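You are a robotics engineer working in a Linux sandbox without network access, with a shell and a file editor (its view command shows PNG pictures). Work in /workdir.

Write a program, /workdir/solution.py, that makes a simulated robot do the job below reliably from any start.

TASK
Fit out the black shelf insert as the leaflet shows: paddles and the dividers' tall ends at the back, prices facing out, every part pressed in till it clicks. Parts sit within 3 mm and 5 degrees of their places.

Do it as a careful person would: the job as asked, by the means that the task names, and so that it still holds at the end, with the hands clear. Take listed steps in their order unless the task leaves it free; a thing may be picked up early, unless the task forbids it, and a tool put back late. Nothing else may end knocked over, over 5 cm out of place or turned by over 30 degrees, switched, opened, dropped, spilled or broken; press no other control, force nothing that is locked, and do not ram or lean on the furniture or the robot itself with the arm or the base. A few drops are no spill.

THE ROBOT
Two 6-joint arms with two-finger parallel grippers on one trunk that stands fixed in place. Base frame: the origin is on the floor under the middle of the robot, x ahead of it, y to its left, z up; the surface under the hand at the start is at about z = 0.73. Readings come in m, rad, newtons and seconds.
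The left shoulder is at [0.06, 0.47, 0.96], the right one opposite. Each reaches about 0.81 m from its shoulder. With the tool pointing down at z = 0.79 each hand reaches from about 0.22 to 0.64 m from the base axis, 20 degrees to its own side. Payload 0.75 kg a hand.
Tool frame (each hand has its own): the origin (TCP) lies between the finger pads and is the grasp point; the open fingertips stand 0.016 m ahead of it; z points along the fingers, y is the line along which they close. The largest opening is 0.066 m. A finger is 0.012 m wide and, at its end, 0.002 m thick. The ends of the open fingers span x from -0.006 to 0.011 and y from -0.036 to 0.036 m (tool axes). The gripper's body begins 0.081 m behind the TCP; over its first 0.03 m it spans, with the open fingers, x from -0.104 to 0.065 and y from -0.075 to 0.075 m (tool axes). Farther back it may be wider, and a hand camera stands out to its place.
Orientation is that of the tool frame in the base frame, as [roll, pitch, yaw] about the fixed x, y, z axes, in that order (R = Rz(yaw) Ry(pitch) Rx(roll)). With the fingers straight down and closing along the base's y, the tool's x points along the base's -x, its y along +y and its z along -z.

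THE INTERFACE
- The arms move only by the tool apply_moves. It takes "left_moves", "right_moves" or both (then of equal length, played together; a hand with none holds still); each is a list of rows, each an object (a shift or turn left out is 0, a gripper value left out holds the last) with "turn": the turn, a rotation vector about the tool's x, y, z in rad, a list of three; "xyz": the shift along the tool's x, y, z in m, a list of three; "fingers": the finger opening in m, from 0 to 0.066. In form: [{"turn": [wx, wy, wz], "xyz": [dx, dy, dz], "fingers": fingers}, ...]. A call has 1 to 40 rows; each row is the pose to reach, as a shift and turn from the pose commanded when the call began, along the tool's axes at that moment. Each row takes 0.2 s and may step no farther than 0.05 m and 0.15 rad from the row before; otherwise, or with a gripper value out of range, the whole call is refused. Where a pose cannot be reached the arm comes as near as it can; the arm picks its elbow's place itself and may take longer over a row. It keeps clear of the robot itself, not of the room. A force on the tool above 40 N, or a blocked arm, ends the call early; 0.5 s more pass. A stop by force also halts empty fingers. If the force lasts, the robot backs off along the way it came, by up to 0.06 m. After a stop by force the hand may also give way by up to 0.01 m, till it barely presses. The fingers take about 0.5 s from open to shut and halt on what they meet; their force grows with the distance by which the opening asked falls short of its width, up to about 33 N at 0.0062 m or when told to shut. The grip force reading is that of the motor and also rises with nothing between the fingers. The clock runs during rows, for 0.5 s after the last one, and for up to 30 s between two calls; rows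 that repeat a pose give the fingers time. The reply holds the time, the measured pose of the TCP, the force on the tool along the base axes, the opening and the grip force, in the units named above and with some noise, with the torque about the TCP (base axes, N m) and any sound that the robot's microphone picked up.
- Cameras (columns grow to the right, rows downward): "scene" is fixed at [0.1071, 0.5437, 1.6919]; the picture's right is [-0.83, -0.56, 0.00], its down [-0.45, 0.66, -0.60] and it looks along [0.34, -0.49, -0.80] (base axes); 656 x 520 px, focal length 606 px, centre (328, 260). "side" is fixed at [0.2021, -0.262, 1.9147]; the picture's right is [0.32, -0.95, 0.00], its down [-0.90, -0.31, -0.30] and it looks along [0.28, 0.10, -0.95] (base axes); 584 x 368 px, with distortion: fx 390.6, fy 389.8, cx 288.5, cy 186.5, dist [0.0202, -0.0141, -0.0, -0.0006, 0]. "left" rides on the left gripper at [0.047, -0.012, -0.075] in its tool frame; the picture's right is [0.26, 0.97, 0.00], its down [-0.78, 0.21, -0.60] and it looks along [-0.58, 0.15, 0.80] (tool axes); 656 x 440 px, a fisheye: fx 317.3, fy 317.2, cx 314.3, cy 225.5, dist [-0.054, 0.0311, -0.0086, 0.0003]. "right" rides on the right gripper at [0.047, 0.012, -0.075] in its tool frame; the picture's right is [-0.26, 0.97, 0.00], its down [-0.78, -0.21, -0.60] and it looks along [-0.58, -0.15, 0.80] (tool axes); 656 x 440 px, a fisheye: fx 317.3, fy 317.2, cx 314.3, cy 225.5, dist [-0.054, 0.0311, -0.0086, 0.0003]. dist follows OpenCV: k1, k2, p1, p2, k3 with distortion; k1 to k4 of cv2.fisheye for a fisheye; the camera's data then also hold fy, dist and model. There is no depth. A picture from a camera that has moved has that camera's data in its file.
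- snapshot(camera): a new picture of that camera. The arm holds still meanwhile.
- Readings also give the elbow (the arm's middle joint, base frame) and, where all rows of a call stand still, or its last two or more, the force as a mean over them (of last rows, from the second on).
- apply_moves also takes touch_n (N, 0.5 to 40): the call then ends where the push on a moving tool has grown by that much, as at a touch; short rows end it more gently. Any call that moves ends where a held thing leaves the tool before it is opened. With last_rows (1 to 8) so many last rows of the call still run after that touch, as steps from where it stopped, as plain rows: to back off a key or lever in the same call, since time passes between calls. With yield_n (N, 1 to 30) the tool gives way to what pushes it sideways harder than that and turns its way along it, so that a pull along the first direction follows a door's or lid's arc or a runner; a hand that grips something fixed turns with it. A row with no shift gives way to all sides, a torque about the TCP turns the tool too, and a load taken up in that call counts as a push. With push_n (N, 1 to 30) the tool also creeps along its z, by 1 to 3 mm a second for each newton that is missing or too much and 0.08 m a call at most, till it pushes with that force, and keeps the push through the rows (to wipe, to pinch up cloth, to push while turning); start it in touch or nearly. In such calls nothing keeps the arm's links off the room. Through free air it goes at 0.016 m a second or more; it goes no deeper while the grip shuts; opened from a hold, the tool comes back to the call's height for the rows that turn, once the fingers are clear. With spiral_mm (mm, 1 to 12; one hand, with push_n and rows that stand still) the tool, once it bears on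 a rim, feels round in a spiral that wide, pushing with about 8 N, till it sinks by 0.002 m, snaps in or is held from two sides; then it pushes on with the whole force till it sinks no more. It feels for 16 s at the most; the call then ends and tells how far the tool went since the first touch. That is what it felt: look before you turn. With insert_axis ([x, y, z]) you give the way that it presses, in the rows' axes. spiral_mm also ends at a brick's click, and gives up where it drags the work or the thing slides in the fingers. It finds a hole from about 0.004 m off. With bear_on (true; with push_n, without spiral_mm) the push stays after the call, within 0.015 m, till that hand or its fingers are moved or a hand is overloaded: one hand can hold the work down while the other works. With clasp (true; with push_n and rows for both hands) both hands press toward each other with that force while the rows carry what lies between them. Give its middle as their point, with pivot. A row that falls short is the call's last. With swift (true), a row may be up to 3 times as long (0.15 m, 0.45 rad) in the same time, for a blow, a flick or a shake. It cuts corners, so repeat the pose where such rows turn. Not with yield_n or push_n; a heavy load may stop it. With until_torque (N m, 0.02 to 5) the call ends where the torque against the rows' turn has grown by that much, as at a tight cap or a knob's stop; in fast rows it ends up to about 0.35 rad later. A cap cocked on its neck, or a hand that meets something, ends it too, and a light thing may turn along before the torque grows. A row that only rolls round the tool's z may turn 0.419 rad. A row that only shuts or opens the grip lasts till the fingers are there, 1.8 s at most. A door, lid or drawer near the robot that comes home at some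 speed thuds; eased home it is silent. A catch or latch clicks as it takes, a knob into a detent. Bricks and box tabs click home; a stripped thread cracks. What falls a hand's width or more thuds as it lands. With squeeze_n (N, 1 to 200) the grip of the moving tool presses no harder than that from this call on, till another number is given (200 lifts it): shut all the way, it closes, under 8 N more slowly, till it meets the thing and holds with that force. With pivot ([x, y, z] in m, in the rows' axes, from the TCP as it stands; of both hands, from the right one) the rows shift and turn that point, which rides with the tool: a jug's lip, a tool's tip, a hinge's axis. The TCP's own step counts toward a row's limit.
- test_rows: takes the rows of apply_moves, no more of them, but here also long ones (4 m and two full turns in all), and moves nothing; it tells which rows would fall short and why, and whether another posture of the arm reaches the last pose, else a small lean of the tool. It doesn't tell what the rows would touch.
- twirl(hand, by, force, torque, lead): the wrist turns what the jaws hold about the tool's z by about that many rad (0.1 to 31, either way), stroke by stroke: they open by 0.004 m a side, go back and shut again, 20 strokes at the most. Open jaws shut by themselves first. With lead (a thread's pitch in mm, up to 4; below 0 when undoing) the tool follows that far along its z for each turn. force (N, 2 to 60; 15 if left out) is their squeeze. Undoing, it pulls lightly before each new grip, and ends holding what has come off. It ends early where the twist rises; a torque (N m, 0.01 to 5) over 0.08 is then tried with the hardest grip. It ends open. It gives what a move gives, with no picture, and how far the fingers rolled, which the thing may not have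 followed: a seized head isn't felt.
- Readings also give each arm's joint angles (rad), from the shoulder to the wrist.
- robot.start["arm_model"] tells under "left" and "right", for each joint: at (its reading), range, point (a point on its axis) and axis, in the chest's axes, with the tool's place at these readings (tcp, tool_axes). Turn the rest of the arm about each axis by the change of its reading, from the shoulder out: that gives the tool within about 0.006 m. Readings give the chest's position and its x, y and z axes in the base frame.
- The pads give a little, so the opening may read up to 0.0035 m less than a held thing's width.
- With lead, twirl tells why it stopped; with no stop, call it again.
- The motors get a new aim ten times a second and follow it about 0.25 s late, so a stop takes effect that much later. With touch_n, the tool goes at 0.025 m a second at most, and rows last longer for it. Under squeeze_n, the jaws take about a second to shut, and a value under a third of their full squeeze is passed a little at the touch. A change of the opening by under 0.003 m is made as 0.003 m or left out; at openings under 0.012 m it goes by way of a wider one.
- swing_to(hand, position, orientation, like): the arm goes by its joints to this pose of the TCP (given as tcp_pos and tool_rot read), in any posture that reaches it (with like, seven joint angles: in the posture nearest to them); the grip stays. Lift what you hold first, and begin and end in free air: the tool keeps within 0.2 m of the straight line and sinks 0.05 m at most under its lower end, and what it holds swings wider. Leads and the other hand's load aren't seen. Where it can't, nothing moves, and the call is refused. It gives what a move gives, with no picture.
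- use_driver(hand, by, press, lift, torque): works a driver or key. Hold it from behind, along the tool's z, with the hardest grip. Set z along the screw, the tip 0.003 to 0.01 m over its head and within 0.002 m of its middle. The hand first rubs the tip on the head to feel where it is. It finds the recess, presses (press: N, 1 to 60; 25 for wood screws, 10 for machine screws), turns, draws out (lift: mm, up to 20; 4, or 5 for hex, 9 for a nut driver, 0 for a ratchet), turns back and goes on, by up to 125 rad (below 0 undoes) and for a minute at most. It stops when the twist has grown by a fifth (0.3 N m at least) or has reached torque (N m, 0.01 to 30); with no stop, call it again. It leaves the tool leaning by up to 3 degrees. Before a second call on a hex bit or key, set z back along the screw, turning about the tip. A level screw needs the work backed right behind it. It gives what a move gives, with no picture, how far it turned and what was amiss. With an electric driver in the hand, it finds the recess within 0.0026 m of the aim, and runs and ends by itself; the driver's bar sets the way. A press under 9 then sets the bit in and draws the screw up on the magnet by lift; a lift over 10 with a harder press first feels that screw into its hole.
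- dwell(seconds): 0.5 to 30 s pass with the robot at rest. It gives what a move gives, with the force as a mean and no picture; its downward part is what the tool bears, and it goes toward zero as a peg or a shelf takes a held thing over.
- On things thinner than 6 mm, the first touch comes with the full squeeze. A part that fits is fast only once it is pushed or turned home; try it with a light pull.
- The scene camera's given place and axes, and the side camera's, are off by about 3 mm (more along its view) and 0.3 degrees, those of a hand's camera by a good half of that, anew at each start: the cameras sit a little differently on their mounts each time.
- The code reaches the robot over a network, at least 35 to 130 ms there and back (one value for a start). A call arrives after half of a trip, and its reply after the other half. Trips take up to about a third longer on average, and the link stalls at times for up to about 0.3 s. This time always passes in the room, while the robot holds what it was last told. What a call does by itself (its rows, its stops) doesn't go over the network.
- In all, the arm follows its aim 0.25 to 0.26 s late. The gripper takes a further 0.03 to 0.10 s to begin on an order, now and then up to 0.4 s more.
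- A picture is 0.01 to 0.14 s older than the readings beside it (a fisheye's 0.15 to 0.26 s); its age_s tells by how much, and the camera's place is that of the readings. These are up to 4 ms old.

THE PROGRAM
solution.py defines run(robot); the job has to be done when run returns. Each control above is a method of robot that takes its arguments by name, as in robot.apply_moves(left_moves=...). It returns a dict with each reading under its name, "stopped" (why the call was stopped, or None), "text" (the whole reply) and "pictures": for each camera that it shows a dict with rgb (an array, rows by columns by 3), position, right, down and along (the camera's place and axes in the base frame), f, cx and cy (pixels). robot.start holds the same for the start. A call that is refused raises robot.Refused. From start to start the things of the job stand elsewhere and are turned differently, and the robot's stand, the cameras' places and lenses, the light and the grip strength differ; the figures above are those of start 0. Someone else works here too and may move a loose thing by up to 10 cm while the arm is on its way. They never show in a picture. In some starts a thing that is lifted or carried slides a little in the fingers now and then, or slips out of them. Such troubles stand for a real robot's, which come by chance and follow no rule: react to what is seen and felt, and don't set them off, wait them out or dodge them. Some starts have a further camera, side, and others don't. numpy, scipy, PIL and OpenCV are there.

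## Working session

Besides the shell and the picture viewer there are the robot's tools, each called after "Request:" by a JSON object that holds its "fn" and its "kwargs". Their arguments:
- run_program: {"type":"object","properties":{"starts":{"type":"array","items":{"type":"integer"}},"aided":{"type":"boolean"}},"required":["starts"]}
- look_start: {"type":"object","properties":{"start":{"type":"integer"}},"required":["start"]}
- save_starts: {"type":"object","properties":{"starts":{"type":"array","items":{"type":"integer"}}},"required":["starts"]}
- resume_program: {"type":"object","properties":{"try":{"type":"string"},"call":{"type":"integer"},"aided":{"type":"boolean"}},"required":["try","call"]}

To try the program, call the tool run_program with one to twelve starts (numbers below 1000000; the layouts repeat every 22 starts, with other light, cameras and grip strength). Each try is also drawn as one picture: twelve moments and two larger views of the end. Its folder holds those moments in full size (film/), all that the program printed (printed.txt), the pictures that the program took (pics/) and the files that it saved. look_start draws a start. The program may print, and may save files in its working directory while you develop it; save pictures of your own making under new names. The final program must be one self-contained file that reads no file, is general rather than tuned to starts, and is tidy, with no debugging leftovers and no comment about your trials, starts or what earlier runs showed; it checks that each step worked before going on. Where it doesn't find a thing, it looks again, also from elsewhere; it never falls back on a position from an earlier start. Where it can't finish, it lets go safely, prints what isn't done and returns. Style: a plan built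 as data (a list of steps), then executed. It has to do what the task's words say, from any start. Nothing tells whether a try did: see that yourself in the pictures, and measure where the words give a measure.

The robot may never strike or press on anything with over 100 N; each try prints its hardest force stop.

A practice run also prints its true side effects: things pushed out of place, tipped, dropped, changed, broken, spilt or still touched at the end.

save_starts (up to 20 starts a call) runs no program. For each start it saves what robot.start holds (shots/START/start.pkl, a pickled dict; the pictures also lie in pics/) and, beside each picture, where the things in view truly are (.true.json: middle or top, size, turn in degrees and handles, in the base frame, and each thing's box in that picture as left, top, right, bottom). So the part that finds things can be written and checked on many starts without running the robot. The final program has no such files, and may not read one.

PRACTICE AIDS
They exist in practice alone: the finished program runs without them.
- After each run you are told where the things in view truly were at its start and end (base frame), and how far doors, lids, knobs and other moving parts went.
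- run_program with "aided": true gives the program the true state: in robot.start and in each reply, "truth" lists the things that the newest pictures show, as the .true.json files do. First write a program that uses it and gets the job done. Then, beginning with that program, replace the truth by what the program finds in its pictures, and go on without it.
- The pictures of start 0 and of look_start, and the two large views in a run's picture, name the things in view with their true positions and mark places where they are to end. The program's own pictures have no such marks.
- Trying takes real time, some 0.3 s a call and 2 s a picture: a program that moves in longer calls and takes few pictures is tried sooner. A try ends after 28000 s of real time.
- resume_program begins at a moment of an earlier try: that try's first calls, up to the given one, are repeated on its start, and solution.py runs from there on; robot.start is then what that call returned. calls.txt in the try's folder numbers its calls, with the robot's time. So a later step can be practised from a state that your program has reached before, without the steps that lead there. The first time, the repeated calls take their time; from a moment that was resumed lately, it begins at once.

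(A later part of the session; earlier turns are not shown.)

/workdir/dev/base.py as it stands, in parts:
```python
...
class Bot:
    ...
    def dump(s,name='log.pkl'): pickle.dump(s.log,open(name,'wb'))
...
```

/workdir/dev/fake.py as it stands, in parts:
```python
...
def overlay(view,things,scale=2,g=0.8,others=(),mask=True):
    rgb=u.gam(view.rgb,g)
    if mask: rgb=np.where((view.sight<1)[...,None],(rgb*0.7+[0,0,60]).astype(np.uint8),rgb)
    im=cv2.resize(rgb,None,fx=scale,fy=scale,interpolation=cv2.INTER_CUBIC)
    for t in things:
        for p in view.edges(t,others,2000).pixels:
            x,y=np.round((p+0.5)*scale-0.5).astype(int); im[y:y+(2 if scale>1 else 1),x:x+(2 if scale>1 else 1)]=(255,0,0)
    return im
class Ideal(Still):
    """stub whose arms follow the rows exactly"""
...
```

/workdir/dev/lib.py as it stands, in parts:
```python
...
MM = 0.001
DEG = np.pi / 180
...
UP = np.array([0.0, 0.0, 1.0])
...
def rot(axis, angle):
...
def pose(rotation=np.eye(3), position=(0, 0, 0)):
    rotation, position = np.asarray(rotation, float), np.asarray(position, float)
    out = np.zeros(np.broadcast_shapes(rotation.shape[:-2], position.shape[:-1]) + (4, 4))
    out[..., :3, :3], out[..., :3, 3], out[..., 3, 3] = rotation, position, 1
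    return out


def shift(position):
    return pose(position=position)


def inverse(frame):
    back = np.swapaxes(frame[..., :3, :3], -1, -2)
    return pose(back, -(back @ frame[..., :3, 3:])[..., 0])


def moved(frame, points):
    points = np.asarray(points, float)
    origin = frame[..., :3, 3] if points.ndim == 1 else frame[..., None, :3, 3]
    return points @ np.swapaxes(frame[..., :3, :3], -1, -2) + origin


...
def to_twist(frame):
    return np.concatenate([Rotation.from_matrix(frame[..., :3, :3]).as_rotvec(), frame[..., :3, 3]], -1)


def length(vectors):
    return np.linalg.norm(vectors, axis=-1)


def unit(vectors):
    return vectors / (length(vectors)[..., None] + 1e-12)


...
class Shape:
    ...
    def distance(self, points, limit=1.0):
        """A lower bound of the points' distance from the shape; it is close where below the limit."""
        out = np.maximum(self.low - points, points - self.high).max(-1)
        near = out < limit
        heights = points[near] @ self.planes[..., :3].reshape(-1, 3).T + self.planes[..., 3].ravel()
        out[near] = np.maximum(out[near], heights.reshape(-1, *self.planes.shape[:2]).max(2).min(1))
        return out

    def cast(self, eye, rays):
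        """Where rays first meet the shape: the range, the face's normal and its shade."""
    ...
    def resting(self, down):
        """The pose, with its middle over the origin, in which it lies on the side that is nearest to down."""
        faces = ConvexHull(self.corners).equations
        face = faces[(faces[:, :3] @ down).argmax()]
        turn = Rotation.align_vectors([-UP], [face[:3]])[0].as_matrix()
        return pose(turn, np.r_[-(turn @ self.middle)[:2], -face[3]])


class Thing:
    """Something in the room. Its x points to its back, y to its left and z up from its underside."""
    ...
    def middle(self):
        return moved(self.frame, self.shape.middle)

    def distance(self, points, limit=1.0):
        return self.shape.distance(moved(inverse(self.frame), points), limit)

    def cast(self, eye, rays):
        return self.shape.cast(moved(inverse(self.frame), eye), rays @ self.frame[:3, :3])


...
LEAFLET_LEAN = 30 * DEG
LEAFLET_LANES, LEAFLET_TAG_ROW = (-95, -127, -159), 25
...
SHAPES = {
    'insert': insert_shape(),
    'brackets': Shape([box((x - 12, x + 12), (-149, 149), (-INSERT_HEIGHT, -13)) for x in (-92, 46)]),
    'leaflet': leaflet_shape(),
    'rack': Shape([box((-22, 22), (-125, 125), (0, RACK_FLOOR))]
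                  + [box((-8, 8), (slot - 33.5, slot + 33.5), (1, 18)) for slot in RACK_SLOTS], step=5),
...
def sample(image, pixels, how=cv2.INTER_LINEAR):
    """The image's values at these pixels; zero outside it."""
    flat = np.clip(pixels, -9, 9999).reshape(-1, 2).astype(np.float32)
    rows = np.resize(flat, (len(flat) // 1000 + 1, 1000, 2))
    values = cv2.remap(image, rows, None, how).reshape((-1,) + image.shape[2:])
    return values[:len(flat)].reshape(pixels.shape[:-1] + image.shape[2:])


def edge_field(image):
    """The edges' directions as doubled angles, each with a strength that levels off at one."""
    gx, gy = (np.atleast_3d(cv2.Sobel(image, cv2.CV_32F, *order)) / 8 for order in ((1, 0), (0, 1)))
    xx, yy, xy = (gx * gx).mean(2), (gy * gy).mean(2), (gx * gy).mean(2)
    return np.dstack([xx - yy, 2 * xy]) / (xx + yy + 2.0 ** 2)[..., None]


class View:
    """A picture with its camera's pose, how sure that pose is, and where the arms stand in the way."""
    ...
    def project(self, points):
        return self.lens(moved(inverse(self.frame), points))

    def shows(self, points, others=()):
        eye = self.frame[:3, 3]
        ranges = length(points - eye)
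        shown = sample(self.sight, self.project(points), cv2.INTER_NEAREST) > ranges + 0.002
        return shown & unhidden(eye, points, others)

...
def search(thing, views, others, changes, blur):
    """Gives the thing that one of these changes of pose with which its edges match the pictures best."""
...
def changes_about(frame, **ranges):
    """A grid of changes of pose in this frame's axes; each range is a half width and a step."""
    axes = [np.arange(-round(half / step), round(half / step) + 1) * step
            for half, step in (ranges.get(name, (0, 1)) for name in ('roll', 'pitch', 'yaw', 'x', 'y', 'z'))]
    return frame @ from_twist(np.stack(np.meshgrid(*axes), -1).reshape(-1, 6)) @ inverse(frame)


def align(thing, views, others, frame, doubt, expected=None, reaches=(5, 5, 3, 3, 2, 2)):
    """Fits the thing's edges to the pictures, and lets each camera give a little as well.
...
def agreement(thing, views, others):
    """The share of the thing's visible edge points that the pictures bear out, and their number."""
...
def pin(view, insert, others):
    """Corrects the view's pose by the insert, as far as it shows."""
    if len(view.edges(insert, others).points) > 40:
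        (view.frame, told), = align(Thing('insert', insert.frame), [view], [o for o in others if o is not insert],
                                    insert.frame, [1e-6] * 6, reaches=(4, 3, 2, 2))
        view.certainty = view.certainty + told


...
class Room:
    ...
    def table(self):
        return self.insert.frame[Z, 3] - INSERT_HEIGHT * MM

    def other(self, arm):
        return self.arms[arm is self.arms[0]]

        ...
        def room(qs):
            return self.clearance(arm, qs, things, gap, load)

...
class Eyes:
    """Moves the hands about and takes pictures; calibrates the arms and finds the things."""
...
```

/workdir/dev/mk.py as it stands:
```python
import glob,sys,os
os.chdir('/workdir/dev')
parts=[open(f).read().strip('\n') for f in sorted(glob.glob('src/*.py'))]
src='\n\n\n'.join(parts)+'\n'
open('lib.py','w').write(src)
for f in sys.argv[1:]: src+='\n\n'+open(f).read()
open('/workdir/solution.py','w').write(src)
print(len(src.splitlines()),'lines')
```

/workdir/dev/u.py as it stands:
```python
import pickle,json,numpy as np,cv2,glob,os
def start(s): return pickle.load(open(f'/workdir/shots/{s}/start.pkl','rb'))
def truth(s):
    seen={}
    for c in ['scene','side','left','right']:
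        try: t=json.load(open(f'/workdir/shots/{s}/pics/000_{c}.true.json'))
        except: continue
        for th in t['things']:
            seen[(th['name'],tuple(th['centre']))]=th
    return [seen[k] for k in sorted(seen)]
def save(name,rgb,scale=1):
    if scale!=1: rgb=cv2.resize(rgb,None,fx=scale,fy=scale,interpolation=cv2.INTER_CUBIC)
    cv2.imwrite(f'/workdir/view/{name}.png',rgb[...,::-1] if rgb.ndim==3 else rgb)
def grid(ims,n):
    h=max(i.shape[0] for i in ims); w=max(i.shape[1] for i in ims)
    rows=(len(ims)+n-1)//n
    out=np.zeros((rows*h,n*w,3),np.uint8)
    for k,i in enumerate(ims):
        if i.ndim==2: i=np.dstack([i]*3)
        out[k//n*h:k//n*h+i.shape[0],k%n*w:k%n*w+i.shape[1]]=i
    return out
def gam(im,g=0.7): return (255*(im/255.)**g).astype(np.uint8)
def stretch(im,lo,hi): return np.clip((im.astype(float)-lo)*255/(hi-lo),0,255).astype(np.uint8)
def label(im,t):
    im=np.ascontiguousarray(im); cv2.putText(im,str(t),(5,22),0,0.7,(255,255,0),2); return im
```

View /workdir/view/a.png

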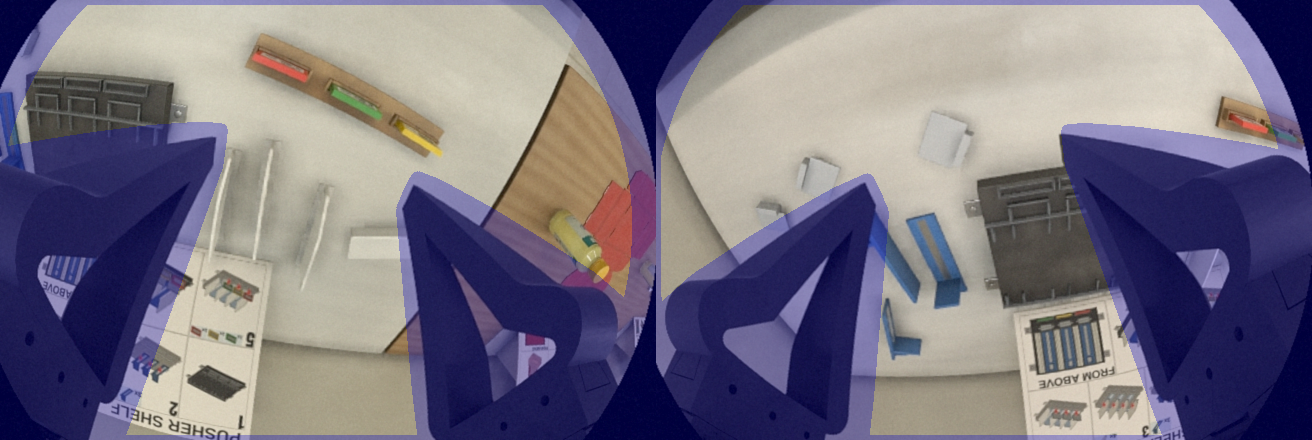

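Request:
{"fn": "run_program", "kwargs": {"starts": [1,5,11,16]}}

```text
start 1: the program ran to its end; ended at 410 s after 135 calls; force stops 0; side effects: none; picture: runs/011_start1/film.png
truly, at the start (base frame, m): pusher track middle [0.539, -0.216, 0.759], turned -88.0 degrees; pusher track middle [0.562, -0.338, 0.75], turned -88.0 degrees; pusher track middle [0.377, -0.449, 0.75], turned 169.0 degrees; shelf divider middle [0.64, 0.167, 0.738], turned -119.0 degrees; shelf divider middle [0.59, 0.25, 0.76], turned -90.0 degrees; shelf divider middle [0.553, 0.307, 0.76], turned -99.0 degrees; shelf divider middle [0.612, 0.441, 0.736], turned -151.0 degrees; front stop middle [0.423, 0.039, 0.736], turned 90.0 degrees; front stop middle [0.637, -0.423, 0.736], turned 55.0 degrees; front stop middle [0.43, -0.291, 0.736], turned -66.0 degrees; red lane tag middle [0.432, 0.18, 0.757], turned -92.0 degrees; yellow lane tag middle [0.439, 0.356, 0.757], turned -92.0 degrees; green lane tag middle [0.435, 0.268, 0.757], turned -92.0 degrees; tag rack middle [0.435, 0.268, 0.739], turned -92.0 degrees
truly, at the end (base frame, m): pusher track middle [0.539, -0.216, 0.759], turned -88.0 degrees; pusher track middle [0.562, -0.338, 0.75], turned -88.0 degrees; pusher track middle [0.377, -0.449, 0.75], turned 169.0 degrees; shelf divider middle [0.64, 0.167, 0.738], turned -119.0 degrees; shelf divider middle [0.59, 0.25, 0.76], turned -90.0 degrees; shelf divider middle [0.553, 0.307, 0.76], turned -99.0 degrees; shelf divider middle [0.612, 0.441, 0.736], turned -151.0 degrees; front stop middle [0.423, 0.039, 0.736], turned 90.0 degrees; front stop middle [0.637, -0.423, 0.736], turned 55.0 degrees; front stop middle [0.43, -0.291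, 0.736], turned -66.0 degrees; red lane tag middle [0.432, 0.18, 0.757], turned -92.0 degrees; yellow lane tag middle [0.439, 0.356, 0.757], turned -92.0 degrees; green lane tag middle [0.435, 0.268, 0.757], turned -92.0 degrees; tag rack middle [0.435, 0.268, 0.739], turned -92.0 degrees; gold bottle cap middle [0.485, 0.77, 0.872], turned -102.0 degrees; gold-capped tea bottle middle [0.485, 0.77, 0.803], turned -102.0 degrees
(np.float32(1.6627104), array([[ 1.   ,  0.   ,  0.   ,  0.593],
       [ 0.   ,  1.   ,  0.   , -0.018],
       [ 0.   ,  0.   ,  1.   ,  0.75 ],
       [ 0.   ,  0.   ,  0.   ,  1.   ]]))
insert 0.76; insert 0.73; insert 0.73; insert 0.71; insert 0.77; insert 0.72; insert 0.72; insert 0.76; insert 0.66; insert 0.72; insert 0.65; insert 0.74; insert 0.72; insert 0.78; insert 0.72; insert 0.66; [0.7 0.3 0.2 0.3 0.4 0.7 0.6 0.4 0.5 0.3 0.5 0.5 0.4 0.6 0.3 0.2] [array([ -3.,  -0.,  -6.,  -8., -13.,  62.]), array([-7.,  5., -0.,  4.,  6., 19.])] [ 0.591 -0.024  0.753] -0.00475891582156661
cal 167.7512800693512 17.117647651
14
14
all 319.9054672718048 26.76989997

start 5: the program ran to its end; ended at 382 s after 129 calls; force stops 0; side effects: none; picture: runs/011_start5/film.png
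truly, at the start (base frame, m): pusher track middle [0.624, -0.22, 0.75], turned 129.0 degrees; pusher track middle [0.658, -0.475, 0.75], turned -44.0 degrees; pusher track middle [0.438, -0.493, 0.75], turned -89.0 degrees; shelf divider middle [0.575, 0.156, 0.76], turned -89.0 degrees; shelf divider middle [0.663, 0.249, 0.736], turned -87.0 degrees; shelf divider middle [0.643, 0.334, 0.736], turned 89.0 degrees; shelf divider middle [0.544, 0.439, 0.736], turned -88.0 degrees; front stop middle [0.388, -0.368, 0.736], turned -14.0 degrees; front stop middle [0.502, -0.395, 0.736], turned -140.0 degrees; front stop middle [0.423, -0.204, 0.736], turned -172.0 degrees; red lane tag middle [0.435, 0.173, 0.757], turned -93.0 degrees; yellow lane tag middle [0.443, 0.349, 0.757], turned -93.0 degrees; green lane tag middle [0.439, 0.261, 0.757], turned -93.0 degrees; tag rack middle [0.439, 0.261, 0.739], turned -93.0 degrees
truly, at the end (base frame, m): pusher track middle [0.624, -0.22, 0.75], turned 129.0 degrees; pusher track middle [0.658, -0.475, 0.75], turned -44.0 degrees; pusher track middle [0.438, -0.493, 0.75], turned -89.0 degrees; shelf divider middle [0.575, 0.156, 0.76], turned -89.0 degrees; shelf divider middle [0.663, 0.249, 0.736], turned -87.0 degrees; shelf divider middle [0.643, 0.334, 0.736], turned 89.0 degrees; shelf divider middle [0.544, 0.439, 0.736], turned -88.0 degrees; front stop middle [0.388, -0.368, 0.736], turned -14.0 degrees; front stop middle [0.502, -0.395, 0.736], turned -140.0 degrees; front stop middle [0.423, -0.204, 0.736], turned -172.0 degrees; red lane tag middle [0.435, 0.173, 0.757], turned -93.0 degrees; yellow lane tag middle [0.443, 0.349, 0.757], turned -93.0 degrees; green lane tag middle [0.439, 0.261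, 0.757], turned -93.0 degrees; tag rack middle [0.439, 0.261, 0.739], turned -93.0 degrees; gold-capped tea bottle middle [0.485, 0.77, 0.803], turned -102.0 degrees
(np.float32(1.3272841), array([[ 1.   ,  0.   ,  0.   ,  0.589],
       [ 0.   ,  1.   ,  0.   , -0.022],
       [ 0.   ,  0.   ,  1.   ,  0.75 ],
       [ 0.   ,  0.   ,  0.   ,  1.   ]]))
insert 0.79; insert 0.75; insert 0.74; insert 0.72; insert 0.79; insert 0.74; insert 0.7; insert 0.75; insert 0.7; insert 0.46; insert 0.59; insert 0.62; insert 0.75; insert 0.75; insert 0.75; insert 0.82; [ 0.4  0.5  0.7  0.5  0.8  0.4  0.5  0.3  1.  10.4  0.7  1.2  0.7  0.4  1.   0.8] [array([-1., -6.,  3., -8., 38., 31.]), array([-14., -24.,  26.,  55.,  35.,  11.])] [ 0.58  -0.021  0.755] -0.002921968475341074
cal 152.42451071739197 17.683657308
14
14
all 301.7978241443634 26.092000354

start 11: the program ran to its end; ended at 392 s after 129 calls; force stops 0; side effects: none; picture: runs/011_start11/film.png
truly, at the start (base frame, m): pusher track middle [0.379, -0.29, 0.75], turned -64.0 degrees; pusher track middle [0.39, -0.129, 0.75], turned 152.0 degrees; pusher track middle [0.632, -0.503, 0.75], turned 64.0 degrees; shelf divider middle [0.509, 0.227, 0.736], turned -15.0 degrees; shelf divider middle [0.68, 0.249, 0.76], turned 95.0 degrees; shelf divider middle [0.632, 0.313, 0.736], turned 95.0 degrees; shelf divider middle [0.61, 0.452, 0.736], turned 24.0 degrees; front stop middle [0.379, -0.456, 0.736], turned 37.0 degrees; front stop middle [0.538, -0.296, 0.736], turned -59.0 degrees; front stop middle [0.643, -0.324, 0.736], turned -153.0 degrees; red lane tag middle [0.402, 0.23, 0.757], turned -94.0 degrees; yellow lane tag middle [0.415, 0.405, 0.757], turned -94.0 degrees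; green lane tag middle [0.409, 0.317, 0.757], turned -94.0 degrees; tag rack middle [0.409, 0.317, 0.739], turned -94.0 degrees
truly, at the end (base frame, m): pusher track middle [0.379, -0.29, 0.75], turned -64.0 degrees; pusher track middle [0.39, -0.129, 0.75], turned 152.0 degrees; pusher track middle [0.632, -0.503, 0.75], turned 64.0 degrees; shelf divider middle [0.509, 0.227, 0.736], turned -15.0 degrees; shelf divider middle [0.68, 0.249, 0.76], turned 95.0 degrees; shelf divider middle [0.632, 0.313, 0.736], turned 95.0 degrees; shelf divider middle [0.61, 0.452, 0.736], turned 24.0 degrees; front stop middle [0.379, -0.456, 0.736], turned 37.0 degrees; front stop middle [0.538, -0.296, 0.736], turned -59.0 degrees; front stop middle [0.643, -0.324, 0.736], turned -153.0 degrees; red lane tag middle [0.402, 0.23, 0.757], turned -94.0 degrees; yellow lane tag middle [0.415, 0.405, 0.757], turned -94.0 degrees; green lane tag middle [0.409, 0.317, 0.757], turned -94.0 degrees; tag rack middle [0.409, 0.317, 0.739], turned -94.0 degrees; gold bottle cap middle [0.485, 0.77, 0.872], turned -102.0 degrees; gold-capped tea bottle middle [0.485, 0.77, 0.803], turned -102.0 degrees
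(np.float32(1.5442017), array([[ 1.   ,  0.   ,  0.   ,  0.589],
       [ 0.   ,  1.   ,  0.   , -0.014],
       [ 0.   ,  0.   ,  1.   ,  0.75 ],
       [ 0.   ,  0.   ,  0.   ,  1.   ]]))
insert 0.78; insert 0.78; insert 0.75; insert 0.76; insert 0.79; insert 0.78; insert 0.78; insert 0.74; insert 0.66; insert 0.75; insert 0.81; insert 0.77; insert 0.74; insert 0.74; insert 0.76; insert 0.7; [0.8 0.5 0.6 0.3 0.6 0.5 0.7 0.7 0.5 0.2 0.4 0.3 0.3 0.2 0.3 0.5] [array([-22.,   1., -10.,   2., -57., -30.]), array([  0.,   2.,   9., -68.,  24., -41.])] [ 0.592 -0.033  0.752] -0.01940006968011104
cal 162.6581473350525 18.396901361
14
14
all 316.8434281349182 31.867228357

start 16: the program ran to its end; ended at 376 s after 125 calls; force stops 0; side effects: none; picture: runs/011_start16/film.png
truly, at the start (base frame, m): pusher track middle [0.605, -0.25, 0.759], turned -90.0 degrees; pusher track middle [0.67, -0.309, 0.75], turned 86.0 degrees; pusher track middle [0.378, -0.121, 0.75], turned 46.0 degrees; shelf divider middle [0.625, 0.149, 0.74], turned -108.0 degrees; shelf divider middle [0.579, 0.238, 0.76], turned -87.0 degrees; shelf divider middle [0.668, 0.299, 0.76], turned -89.0 degrees; shelf divider middle [0.613, 0.388, 0.736], turned -64.0 degrees; front stop middle [0.549, -0.201, 0.738], turned 11.0 degrees; front stop middle [0.631, -0.53, 0.736], turned -79.0 degrees; front stop middle [0.479, -0.377, 0.736], turned 91.0 degrees; red lane tag middle [0.437, 0.206, 0.757], turned -95.0 degrees; yellow lane tag middle [0.452, 0.381, 0.757], turned -95.0 degrees; green lane tag middle [0.445, 0.294, 0.757], turned -95.0 degrees; tag rack middle [0.445, 0.294, 0.739], turned -95.0 degrees
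truly, at the end (base frame, m): pusher track middle [0.605, -0.25, 0.759], turned -90.0 degrees; pusher track middle [0.67, -0.309, 0.75], turned 86.0 degrees; pusher track middle [0.378, -0.121, 0.75], turned 46.0 degrees; shelf divider middle [0.625, 0.149, 0.74], turned -108.0 degrees; shelf divider middle [0.579, 0.238, 0.76], turned -87.0 degrees; shelf divider middle [0.668, 0.299, 0.76], turned -89.0 degrees; shelf divider middle [0.613, 0.388, 0.736], turned -64.0 degrees; front stop middle [0.549, -0.201, 0.738], turned 11.0 degrees; front stop middle [0.631, -0.53, 0.736], turned -79.0 degrees; front stop middle [0.479, -0.377, 0.736], turned 91.0 degrees; red lane tag middle [0.437, 0.206, 0.757], turned -95.0 degrees; yellow lane tag middle [0.452, 0.381, 0.757], turned -95.0 degrees; green lane tag middle [0.445, 0.294, 0.757], turned -95.0 degrees; tag rack middle [0.445, 0.294, 0.739], turned -95.0 degrees; gold bottle cap middle [0.485, 0.77, 0.872], turned -102.0 degrees; gold-capped tea bottle middle [0.485, 0.77, 0.803], turned -102.0 degrees
(np.float32(1.4568127), array([[ 1.   ,  0.   ,  0.   ,  0.593],
       [ 0.   ,  1.   ,  0.   , -0.022],
       [ 0.   ,  0.   ,  1.   ,  0.75 ],
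       [ 0.   ,  0.   ,  0.   ,  1.   ]]))
insert 0.61; insert 0.68; insert 0.76; insert 0.65; insert 0.61; insert 0.68; insert 0.63; insert 0.6; insert 0.7; insert 0.76; insert 0.77; insert 0.75; insert 0.78; insert 0.79; insert 0.77; insert 0.71; [0.2 0.4 0.3 0.4 0.2 0.3 0.3 0.4 0.7 0.2 0.5 0.5 0.3 1.1 0.4 0.3] [array([ -7.,   3.,  -6.,  -4., -35., -20.]), array([  3.,   1.,   2., -33., -14.,  -1.])] [ 0.595 -0.025  0.752] -0.005469747615443806
cal 147.5175256729126 17.399946753
14
14
all 297.3729910850525 28.262401361
```

```bash
cd /workdir/dev
cat >> fake.py <<'EOF'
import pickle,glob,time
np.set_printoptions(precision=3,suppress=True,linewidth=200)
def unpack(d):
    v=View.__new__(View); v.__dict__.update(d); v.image=cv2.GaussianBlur(16*np.sqrt(v.rgb.astype(np.float32)),(0,0),0.7); v.fields={}; return v
def load(s,run='011'):
    d=pickle.load(open(f'/workdir/runs/{run}_start{s}/log.pkl','rb')); e=Eyes(Ideal(s))
    for a,k,l in zip(e.arms,d['arms'],d['lenses']): a.__dict__.update(k); e.lenses[a]=unpack(l)
    e.room.insert=Thing('insert',d['insert']); e.room.things=[e.room.insert]
    return e,{k:list(map(unpack,d[k])) for k in('cal','fixed','survey')}
def crop(view,things,size=300,others=(),scale=2,mask=False):
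    im=overlay(view,things,scale,others=others,mask=mask); c=view.project(things[0].middle)*scale
    x=int(np.clip(c[0]-size/2,0,im.shape[1]-size)); y=int(np.clip(c[1]-size/2,0,im.shape[0]-size)); return im[y:y+size,x:x+size].copy()
NAME={'pusher track':'track','shelf divider':'divider','front stop':'stop','tag rack':'rack'}
def compare(s,things):
    tr=[t for t in u.truth(s)]
    for t in things:
        c=min(tr,key=lambda k:length(np.array(k['centre'])-t.middle)); tilt=np.degrees(np.arccos(t.frame[2,2]))
        print(' ',t.kind,NAME.get(c['name'],c['name']),((t.middle-c['centre'])*1e3).round(1),round(tilt),c['tilt'],getattr(t,'share',0),t.colour or '')
EOF
cat > src/e_find.py <<'EOF'
# ---------------------------------------------------------------- finding things in pictures

DOWNS = {'track': [(0, 0, -1), (0, 1, 0.1), (0, -1, 0.1), (-0.4, 0, 1)], 'divider': [(0, 0, -1), (0, 1, 0.3), (0, -1, 0.3)],
         'stop': [(0, 0, -1), (1, 0, 0.3)], 'tag': [(0, 0, -1), (1, 0, 0), (-1, 0, 0)], 'rack': [(0, 0, -1)]}
RESTS = {kind: [SHAPES[kind].resting(down) for down in downs] for kind, downs in DOWNS.items()}
COLOURS = ('pale', 'dark', 'red', 'brown', 'yellow', 'green', 'blue')
PAINTS = {'track': ['blue'], 'divider': ['pale'], 'stop': ['pale'], 'tag': ['red', 'yellow', 'green'], 'rack': ['brown']}
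LYING_DOUBT = [0.035, 0.035, 0.3, 0.02, 0.02, 0.002]
CELL, LEVEL = 0.003, 0.004


def colours(view, points):
    """The index in COLOURS of what the view shows at these points."""
    bright = view.rgb[view.sight > 1][::7].astype(np.float32)
    white = np.median(bright[bright.min(1) >= np.percentile(bright.min(1), 70)], 0)
    rgb = (sample(view.rgb, view.project(points)) / white).astype(np.float32)
    hue, saturation, value = cv2.cvtColor(rgb.reshape(-1, 1, 3), cv2.COLOR_RGB2HSV).reshape(-1, 3).T
    tint = np.array([2, 3, 4, 5, 6, 2])[np.digitize(hue, [15, 39, 75, 175, 290])]
    plain = (saturation < 0.3) | (saturation * value < 0.08)
    return np.where(plain, value < 0.42, tint).reshape(points.shape[:-1])


def colour_shares(views, points, others=()):
    seen = np.concatenate([colours(view, points)[view.shows(points, others)] for view in views])
    return dict(zip(COLOURS, np.bincount(seen, minlength=len(COLOURS)) / max(len(seen), 1)))


def best_views(thing, views, others, count):
    """The views that show most of the thing, and largest."""
    points = moved(thing.frame, thing.shape.points[::len(thing.shape.points) // 40])
    others = [other for other in others if other is not thing]
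    worth = np.array([view.shows(points, others).mean() ** 2 * view.focal[0] / length(thing.middle - view.frame[:3, 3])
                      for view in views])
    return [views[i] for i in np.argsort(-worth)[:count] if worth[i] > 0.15 * worth.max()]


def level_at(thing):
    """A level frame at the thing's middle."""
    return shift(thing.middle)


class Sweep:
    """The edges and colours that the views agree on, level by level above a patch of the table."""

    def __init__(self, views, low, high, table):
        counts = np.ceil((np.asarray(high) - low) / CELL).astype(int)
        self.corner = np.r_[low, table]
        cells = np.dstack(list(np.indices(counts) + 0.5) + [np.zeros(counts)]) * CELL + self.corner
        self.cells, self.edges = cells, np.zeros((16, 2, *counts), np.float32)
        self.paints = np.zeros((len(COLOURS), *counts), np.float32)
        weights = np.full((16, 1, *counts), 0.6, np.float32)
        for view in views:
            grey = cv2.GaussianBlur(view.image.min(2), (0, 0), 0.5)
            for level in range(16):
                points = cells + level * LEVEL * UP
                pixels, ranges = view.project(points).astype(np.float32), length(points - view.frame[:3, 3])
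                weight = (sample(view.sight, pixels, cv2.INTER_NEAREST) > ranges) / (1 + (ranges / view.focal[0] / 0.0013) ** 2)
                weight = cv2.erode(np.float32(weight), None)
                field = edge_field(cv2.remap(grey, cv2.resize(pixels, None, fx=2, fy=2), None, cv2.INTER_LINEAR))
                self.edges[level] += np.moveaxis(cv2.resize(field, counts[::-1], interpolation=cv2.INTER_AREA), 2, 0) * weight
                weights[level] += weight
                if level == 2:
                    self.paints += (colours(view, points) == np.arange(len(COLOURS))[:, None, None]) * weight
        self.edges /= weights
        self.paints /= weights[2]

    def guesses(self, kind, rest, allowed, count):
        """The likeliest poses of a thing that rests this way, with its middle over an allowed cell."""
        shape, pad = SHAPES[kind], 46
        points, tangents = moved(rest, shape.points), shape.tangents @ rest[:3, :3].T
        skyward = [shape.cast(moved(inverse(rest), eye), unit(points - eye) @ rest[:3, :3])[0] > length(points - eye) - 0.001
                   for eye in np.array([[0.2, 0.1, 0.4], [-0.1, 0.2, 0.4], [-0.2, -0.1, 0.4], [0.1, -0.2, 0.4]])]
        weights = np.mean(skyward, 0) * (np.abs(tangents[:, Z]) < 0.6)
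        picked = np.nonzero(weights > 0.3)[0]
        picked = picked[np.linspace(0, len(picked) - 1, 70).astype(int)]
        points, tangents, weights = points[picked], tangents[picked], weights[picked] / weights[picked].sum()
        levels = np.clip(np.round(points[:, Z] / LEVEL).astype(int), 0, 15)
        edges = np.pad(self.edges, [(0, 0), (0, 0), (pad, pad), (pad, pad)])
        rows, columns = allowed.shape
        yaws = np.arange(0, 360, 4 if length(shape.high - shape.low) > 0.1 else 8) * DEG
        scores = np.zeros((len(yaws), rows, columns), np.float32)
        for yaw, score in zip(yaws, scores):
            starts = np.round((points @ rot(Z, yaw).T)[:, :2] / CELL).astype(int) + pad
            angles = 2 * (yaw + np.arctan2(tangents[:, Y], tangents[:, X]))
            for (i, j), level, angle, weight in zip(starts, levels, angles, weights):
                patch = edges[level, :, i:i + rows, j:j + columns]
                score += float(weight * np.cos(angle)) * patch[0] - float(weight * np.sin(angle)) * patch[1]
        scores *= allowed
        found = []
        for _ in range(count):
            k, i, j = np.unravel_index(scores.argmax(), scores.shape)
            if scores[k, i, j] < 0.06:
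                break
            found.append((scores[k, i, j], pose(rot(Z, yaws[k]), self.cells[i, j]) @ rest))
            scores[np.cos(yaws - yaws[k]) > 0.7, max(i - 7, 0):i + 8, max(j - 7, 0):j + 8] = 0
        return found


def overlap(first, second):
    """Whether two things would stand in each other."""
    return any(a.distance(moved(b.frame, b.shape.points), 0.0).min() < -0.0013
               and (a.distance(moved(b.frame, b.shape.points), 0.0015) < 0.0015).sum() > 12
               for a, b in ((first, second), (second, first)))


def painted_right(thing, views, others):
    """Whether the thing has its kind's colour in the pictures; a tag's colour is noted."""
    inside = thing.shape.points[::4]
    inside = inside + 0.003 * unit(thing.shape.middle - inside)
    shares = colour_shares(views, moved(thing.frame, inside), [other for other in others if other is not thing])
    colour = max(PAINTS[thing.kind], key=shares.get)
    if thing.kind == 'tag':
        thing.colour = colour
    return shares[colour] > (0.8 if colour == 'pale' else 0.3)


def detect(kind, count, sweep, views, known):
    """Up to so many things of this kind among the known ones."""
    paint = sum(sweep.paints[COLOURS.index(colour)] for colour in PAINTS[kind])
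    allowed = paint > 0.3 if 'pale' in PAINTS[kind] else cv2.dilate(np.uint8(paint > 0.3), np.ones((15, 15))) > 0
    for thing in known:
        allowed &= thing.distance(sweep.cells + 0.01 * UP, 0.01) > 0.005
    guesses = [guess for rest in RESTS[kind] for guess in sweep.guesses(kind, rest, allowed, 4 * count + 4)]
    candidates = []
    for score, frame in sorted(guesses, key=lambda guess: -guess[0])[:8 * count + 10]:
        thing = Thing(kind, frame)
        near = best_views(thing, views, known, 4)
        if near and not any(overlap(thing, other) for other in known):
            search(thing, near, known, changes_about(level_at(thing), yaw=(6 * DEG, 2 * DEG), x=(0.006, 0.002), y=(0.006, 0.002)), 1.2)
            align(thing, near, known, level_at(thing), LYING_DOUBT, reaches=(3, 3, 2, 2))
            share, seen = agreement(thing, near, known)
            thing.share=(round(float(score),2),round(float(share),2),seen)
            if seen > 60 and painted_right(thing, near, known):
                candidates.append((share + score, share, thing))
    found = []
    for _, share, thing in sorted(candidates, key=lambda candidate: -candidate[0]):
        if share > 0.4 and len(found) < count and not any(overlap(thing, other) for other in found + known):
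            found.append(thing)
    print(kind,[c[2].share[:2]+(c[2] in found,) for c in sorted(candidates, key=lambda candidate: -candidate[0])[:12]])
    return found


def find_leaflet(views, insert, table):
    """The leaflet, which stands behind the insert and faces the robot; None if the views do not show it."""
    leaflet = Thing('leaflet', pose(position=[0.14, 0, table - insert.frame[Z, 3]]))
    leaflet.frame = insert.frame @ leaflet.frame
    near = best_views(leaflet, views, [insert], 4)
    search(leaflet, near, [insert], changes_about(leaflet.frame, yaw=(20 * DEG, 4 * DEG), x=(0.06, 0.006), y=(0.2, 0.006)), 3)
    near = best_views(leaflet, views, [insert], 5)
    search(leaflet, near, [insert], changes_about(leaflet.frame, yaw=(5 * DEG, DEG), x=(0.012, 0.002), y=(0.012, 0.002)), 1.2)
    align(leaflet, near, [insert], leaflet.frame, [0.005, 0.02, 0.1, 0.02, 0.02, 0.003])
    print('leaflet',agreement(leaflet, near, [insert]),to_twist(leaflet.frame))
    return leaflet if agreement(leaflet, near, [insert])[0] > 0.35 else None


def read_tag_order(leaflet, views, others):
    """The tags' colours from the left lane to the right, as the leaflet's view from above has them."""
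    shares = []
    for lane in LEAFLET_LANES:
        bar = np.array([(-0.5, lane + y, LEAFLET_TAG_ROW + z) for y in range(-9, 10, 3) for z in np.arange(-3, 3.1)])
        shares.append(colour_shares(views, moved(leaflet.frame, bar @ rot(Y, LEAFLET_LEAN).T * MM), others))
    print([{k:round(float(v),2) for k,v in s.items() if v>0.01} for s in shares])
    order = max(itertools.permutations(PAINTS['tag']), key=lambda order: sum(map(dict.get, shares, order)))
    return order if min(map(dict.get, shares, order)) > 0.1 else None
EOF
python3 mk.py; cat > t1.py <<'EOF'
from fake import *
import sys
ims=[]
for s in map(int,sys.argv[1:]):
    e,V=load(s); room=e.room; ins=room.insert; t=time.time()
    for v in V['fixed']: f=v.frame; pin(v,ins,[]); print('pin',agreement(ins,[v],[]),to_twist(inverse(f)@v.frame))
    views=V['survey']+V['cal']+V['fixed']
    lf=find_leaflet(views,ins,room.table); print(read_tag_order(lf,best_views(lf,views,[ins],5),[ins]),time.time()-t)
    known=[ins,lf]
    sw=Sweep(V['survey']+V['fixed'],np.array([.25,-.61]),[.87,.59],room.table); print('sweep',time.time()-t)
    for k,n in(('rack',1),('track',3),('divider',4),('stop',3)):
        known+=detect(k,n,sw,views,known); print(time.time()-t)
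    compare(s,known[2:])
    im=np.clip(np.hypot(sw.edges[:,0],sw.edges[:,1]).max(0)*400,0,255).astype(np.uint8)[::-1,::-1]
    ims.append(cv2.resize(im,None,fx=1.8,fy=1.8))
    pickle.dump([(t.kind,t.frame) for t in known],open(f'things{s}.pkl','wb'))
u.save('a',u.grid(ims,2))
EOF
python3 t1.py 1 16
```

```text
1167 lines
pin (np.float64(0.7055992056385559), 500) [-0.003  0.002  0.002  0.001  0.     0.001]
pin (np.float64(0.4554737088996274), 500) [-0.001  0.004  0.001  0.001  0.     0.   ]
leaflet (np.float64(0.8498333747128674), 1411) [-0.001 -0.006 -0.024  0.732 -0.002  0.732]
[{'pale': 0.09, 'dark': 0.07, 'red': 0.81, 'brown': 0.04}, {'pale': 0.16, 'dark': 0.07, 'brown': 0.05, 'yellow': 0.71}, {'pale': 0.24, 'dark': 0.51, 'green': 0.25}]
('red', 'yellow', 'green') 1.280432939529419
sweep 7.987590074539185
rack [(0.46, 0.72, True), (0.46, 0.69, False), (0.36, 0.53, False), (0.32, 0.56, False), (0.35, 0.49, False), (0.34, 0.5, False), (0.33, 0.48, False), (0.32, 0.41, False)]
9.49722146987915
track [(0.44, 0.79, True), (0.43, 0.78, True), (0.47, 0.72, True), (0.34, 0.52, False), (0.33, 0.54, False), (0.29, 0.54, False), (0.31, 0.51, False), (0.33, 0.49, False), (0.3, 0.5, False), (0.29, 0.44, False), (0.27, 0.45, False), (0.3, 0.4, False)]
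14.781949520111084
divider [(0.51, 0.88, True), (0.42, 0.84, True), (0.31, 0.75, True), (0.4, 0.63, True), (0.33, 0.56, False), (0.31, 0.49, False), (0.31, 0.47, False), (0.31, 0.46, False), (0.29, 0.3, False)]
19.763612747192383
stop [(0.33, 0.63, True), (0.33, 0.61, True), (0.23, 0.58, True), (0.39, 0.41, False), (0.4, 0.39, False), (0.23, 0.34, False)]
22.985857248306274
  rack rack [ 3.7 -3.   0.4] 1 0 (0.46, 0.72, 1075) 
  track track [-0.3 -3.1  0. ] 0 0 (0.44, 0.79, 1113) 
  track track [-1.1 -1.4 -1.3] 91 91 (0.43, 0.78, 973) 
  track track [ 0.1 -2.2 -0.6] 91 91 (0.47, 0.72, 1002) 
  divider divider [ 5.  -3.6 -0.3] 98 98 (0.51, 0.88, 905) 
  divider divider [ 2.5 -4.6  0.4] 94 94 (0.42, 0.84, 860) 
  divider divider [ 4.9 -2.3  0.9] 1 0 (0.31, 0.75, 1055) 
  divider divider [ 4.6 -3.7  0.3] 98 98 (0.4, 0.63, 1009) 
  stop stop [-0.7 -3.   0.4] 98 99 (0.33, 0.63, 800) 
  stop stop [ 2.3 -2.8  0.6] 98 99 (0.33, 0.61, 675) 
  stop stop [-1.  -2.7  0. ] 97 99 (0.23, 0.58, 815) 
pin (np.float64(0.6149279633629472), 500) [-0.001 -0.     0.003 -0.    -0.002  0.003]
pin (np.float64(0.32669077753799225), 500) [-0.002  0.006  0.001  0.002  0.001  0.001]
leaflet (np.float64(0.8439758344881646), 1555) [ 0.001 -0.008 -0.016  0.738 -0.043  0.731]
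[{'pale': 0.17, 'dark': 0.22, 'red': 0.57, 'brown': 0.04}, {'pale': 0.22, 'dark': 0.16, 'brown': 0.05, 'yellow': 0.57}, {'pale': 0.39, 'dark': 0.6, 'green': 0.01}]
None 1.2080926895141602
sweep 7.783432960510254
rack [(0.45, 0.71, True), (0.43, 0.71, False), (0.35, 0.59, False), (0.35, 0.58, False), (0.32, 0.56, False), (0.33, 0.52, False), (0.31, 0.45, False), (0.32, 0.43, False)]
9.249563694000244
track [(0.4, 0.85, True), (0.49, 0.76, True), (0.4, 0.76, True), (0.33, 0.57, False), (0.34, 0.54, False), (0.31, 0.55, False), (0.31, 0.53, False), (0.3, 0.51, False), (0.24, 0.55, False), (0.28, 0.47, False), (0.27, 0.47, False), (0.24, 0.5, False)]
14.982992172241211
divider [(0.4, 0.77, True), (0.29, 0.68, True), (0.29, 0.67, True), (0.38, 0.57, True), (0.29, 0.59, False), (0.32, 0.49, False), (0.3, 0.48, False), (0.34, 0.41, False), (0.28, 0.46, False), (0.27, 0.46, False), (0.34, 0.39, False), (0.28, 0.41, False)]
20.321574211120605
stop [(0.35, 0.65, True), (0.27, 0.63, True), (0.24, 0.59, True), (0.21, 0.45, False), (0.21, 0.33, False), (0.21, 0.32, False), (0.22, 0.3, False)]
23.411800384521484
  rack rack [ 6.9 -4.4 -1.6] 0 0 (0.45, 0.71, 1101) 
  track track [ 3.6 -5.3 -1.5] 1 0 (0.4, 0.85, 1014) 
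  track track [ 5.  -3.9 -2.4] 91 91 (0.49, 0.76, 980) 
  track track [ 3.1 -4.7 -3. ] 91 91 (0.4, 0.76, 886) 
  divider divider [ 8.3 -5.1 -1.9] 98 98 (0.4, 0.77, 958) 
  divider divider [ 4.5 -5.2  0.6] 0 0 (0.29, 0.68, 971) 
  divider divider [ 7.2 -5.1 -1.1] 1 0 (0.29, 0.67, 971) 
  divider divider [ 6.5 -7.  -1. ] 98 91 (0.38, 0.57, 889) 
  stop stop [ 4.3 -5.8 -1. ] 91 91 (0.35, 0.65, 748) 
  stop stop [ 3.1 -3.7 -1.8] 99 99 (0.27, 0.63, 800) 
  stop stop [ 1.4 -3.3  0.8] 101 99 (0.24, 0.59, 849) 
```

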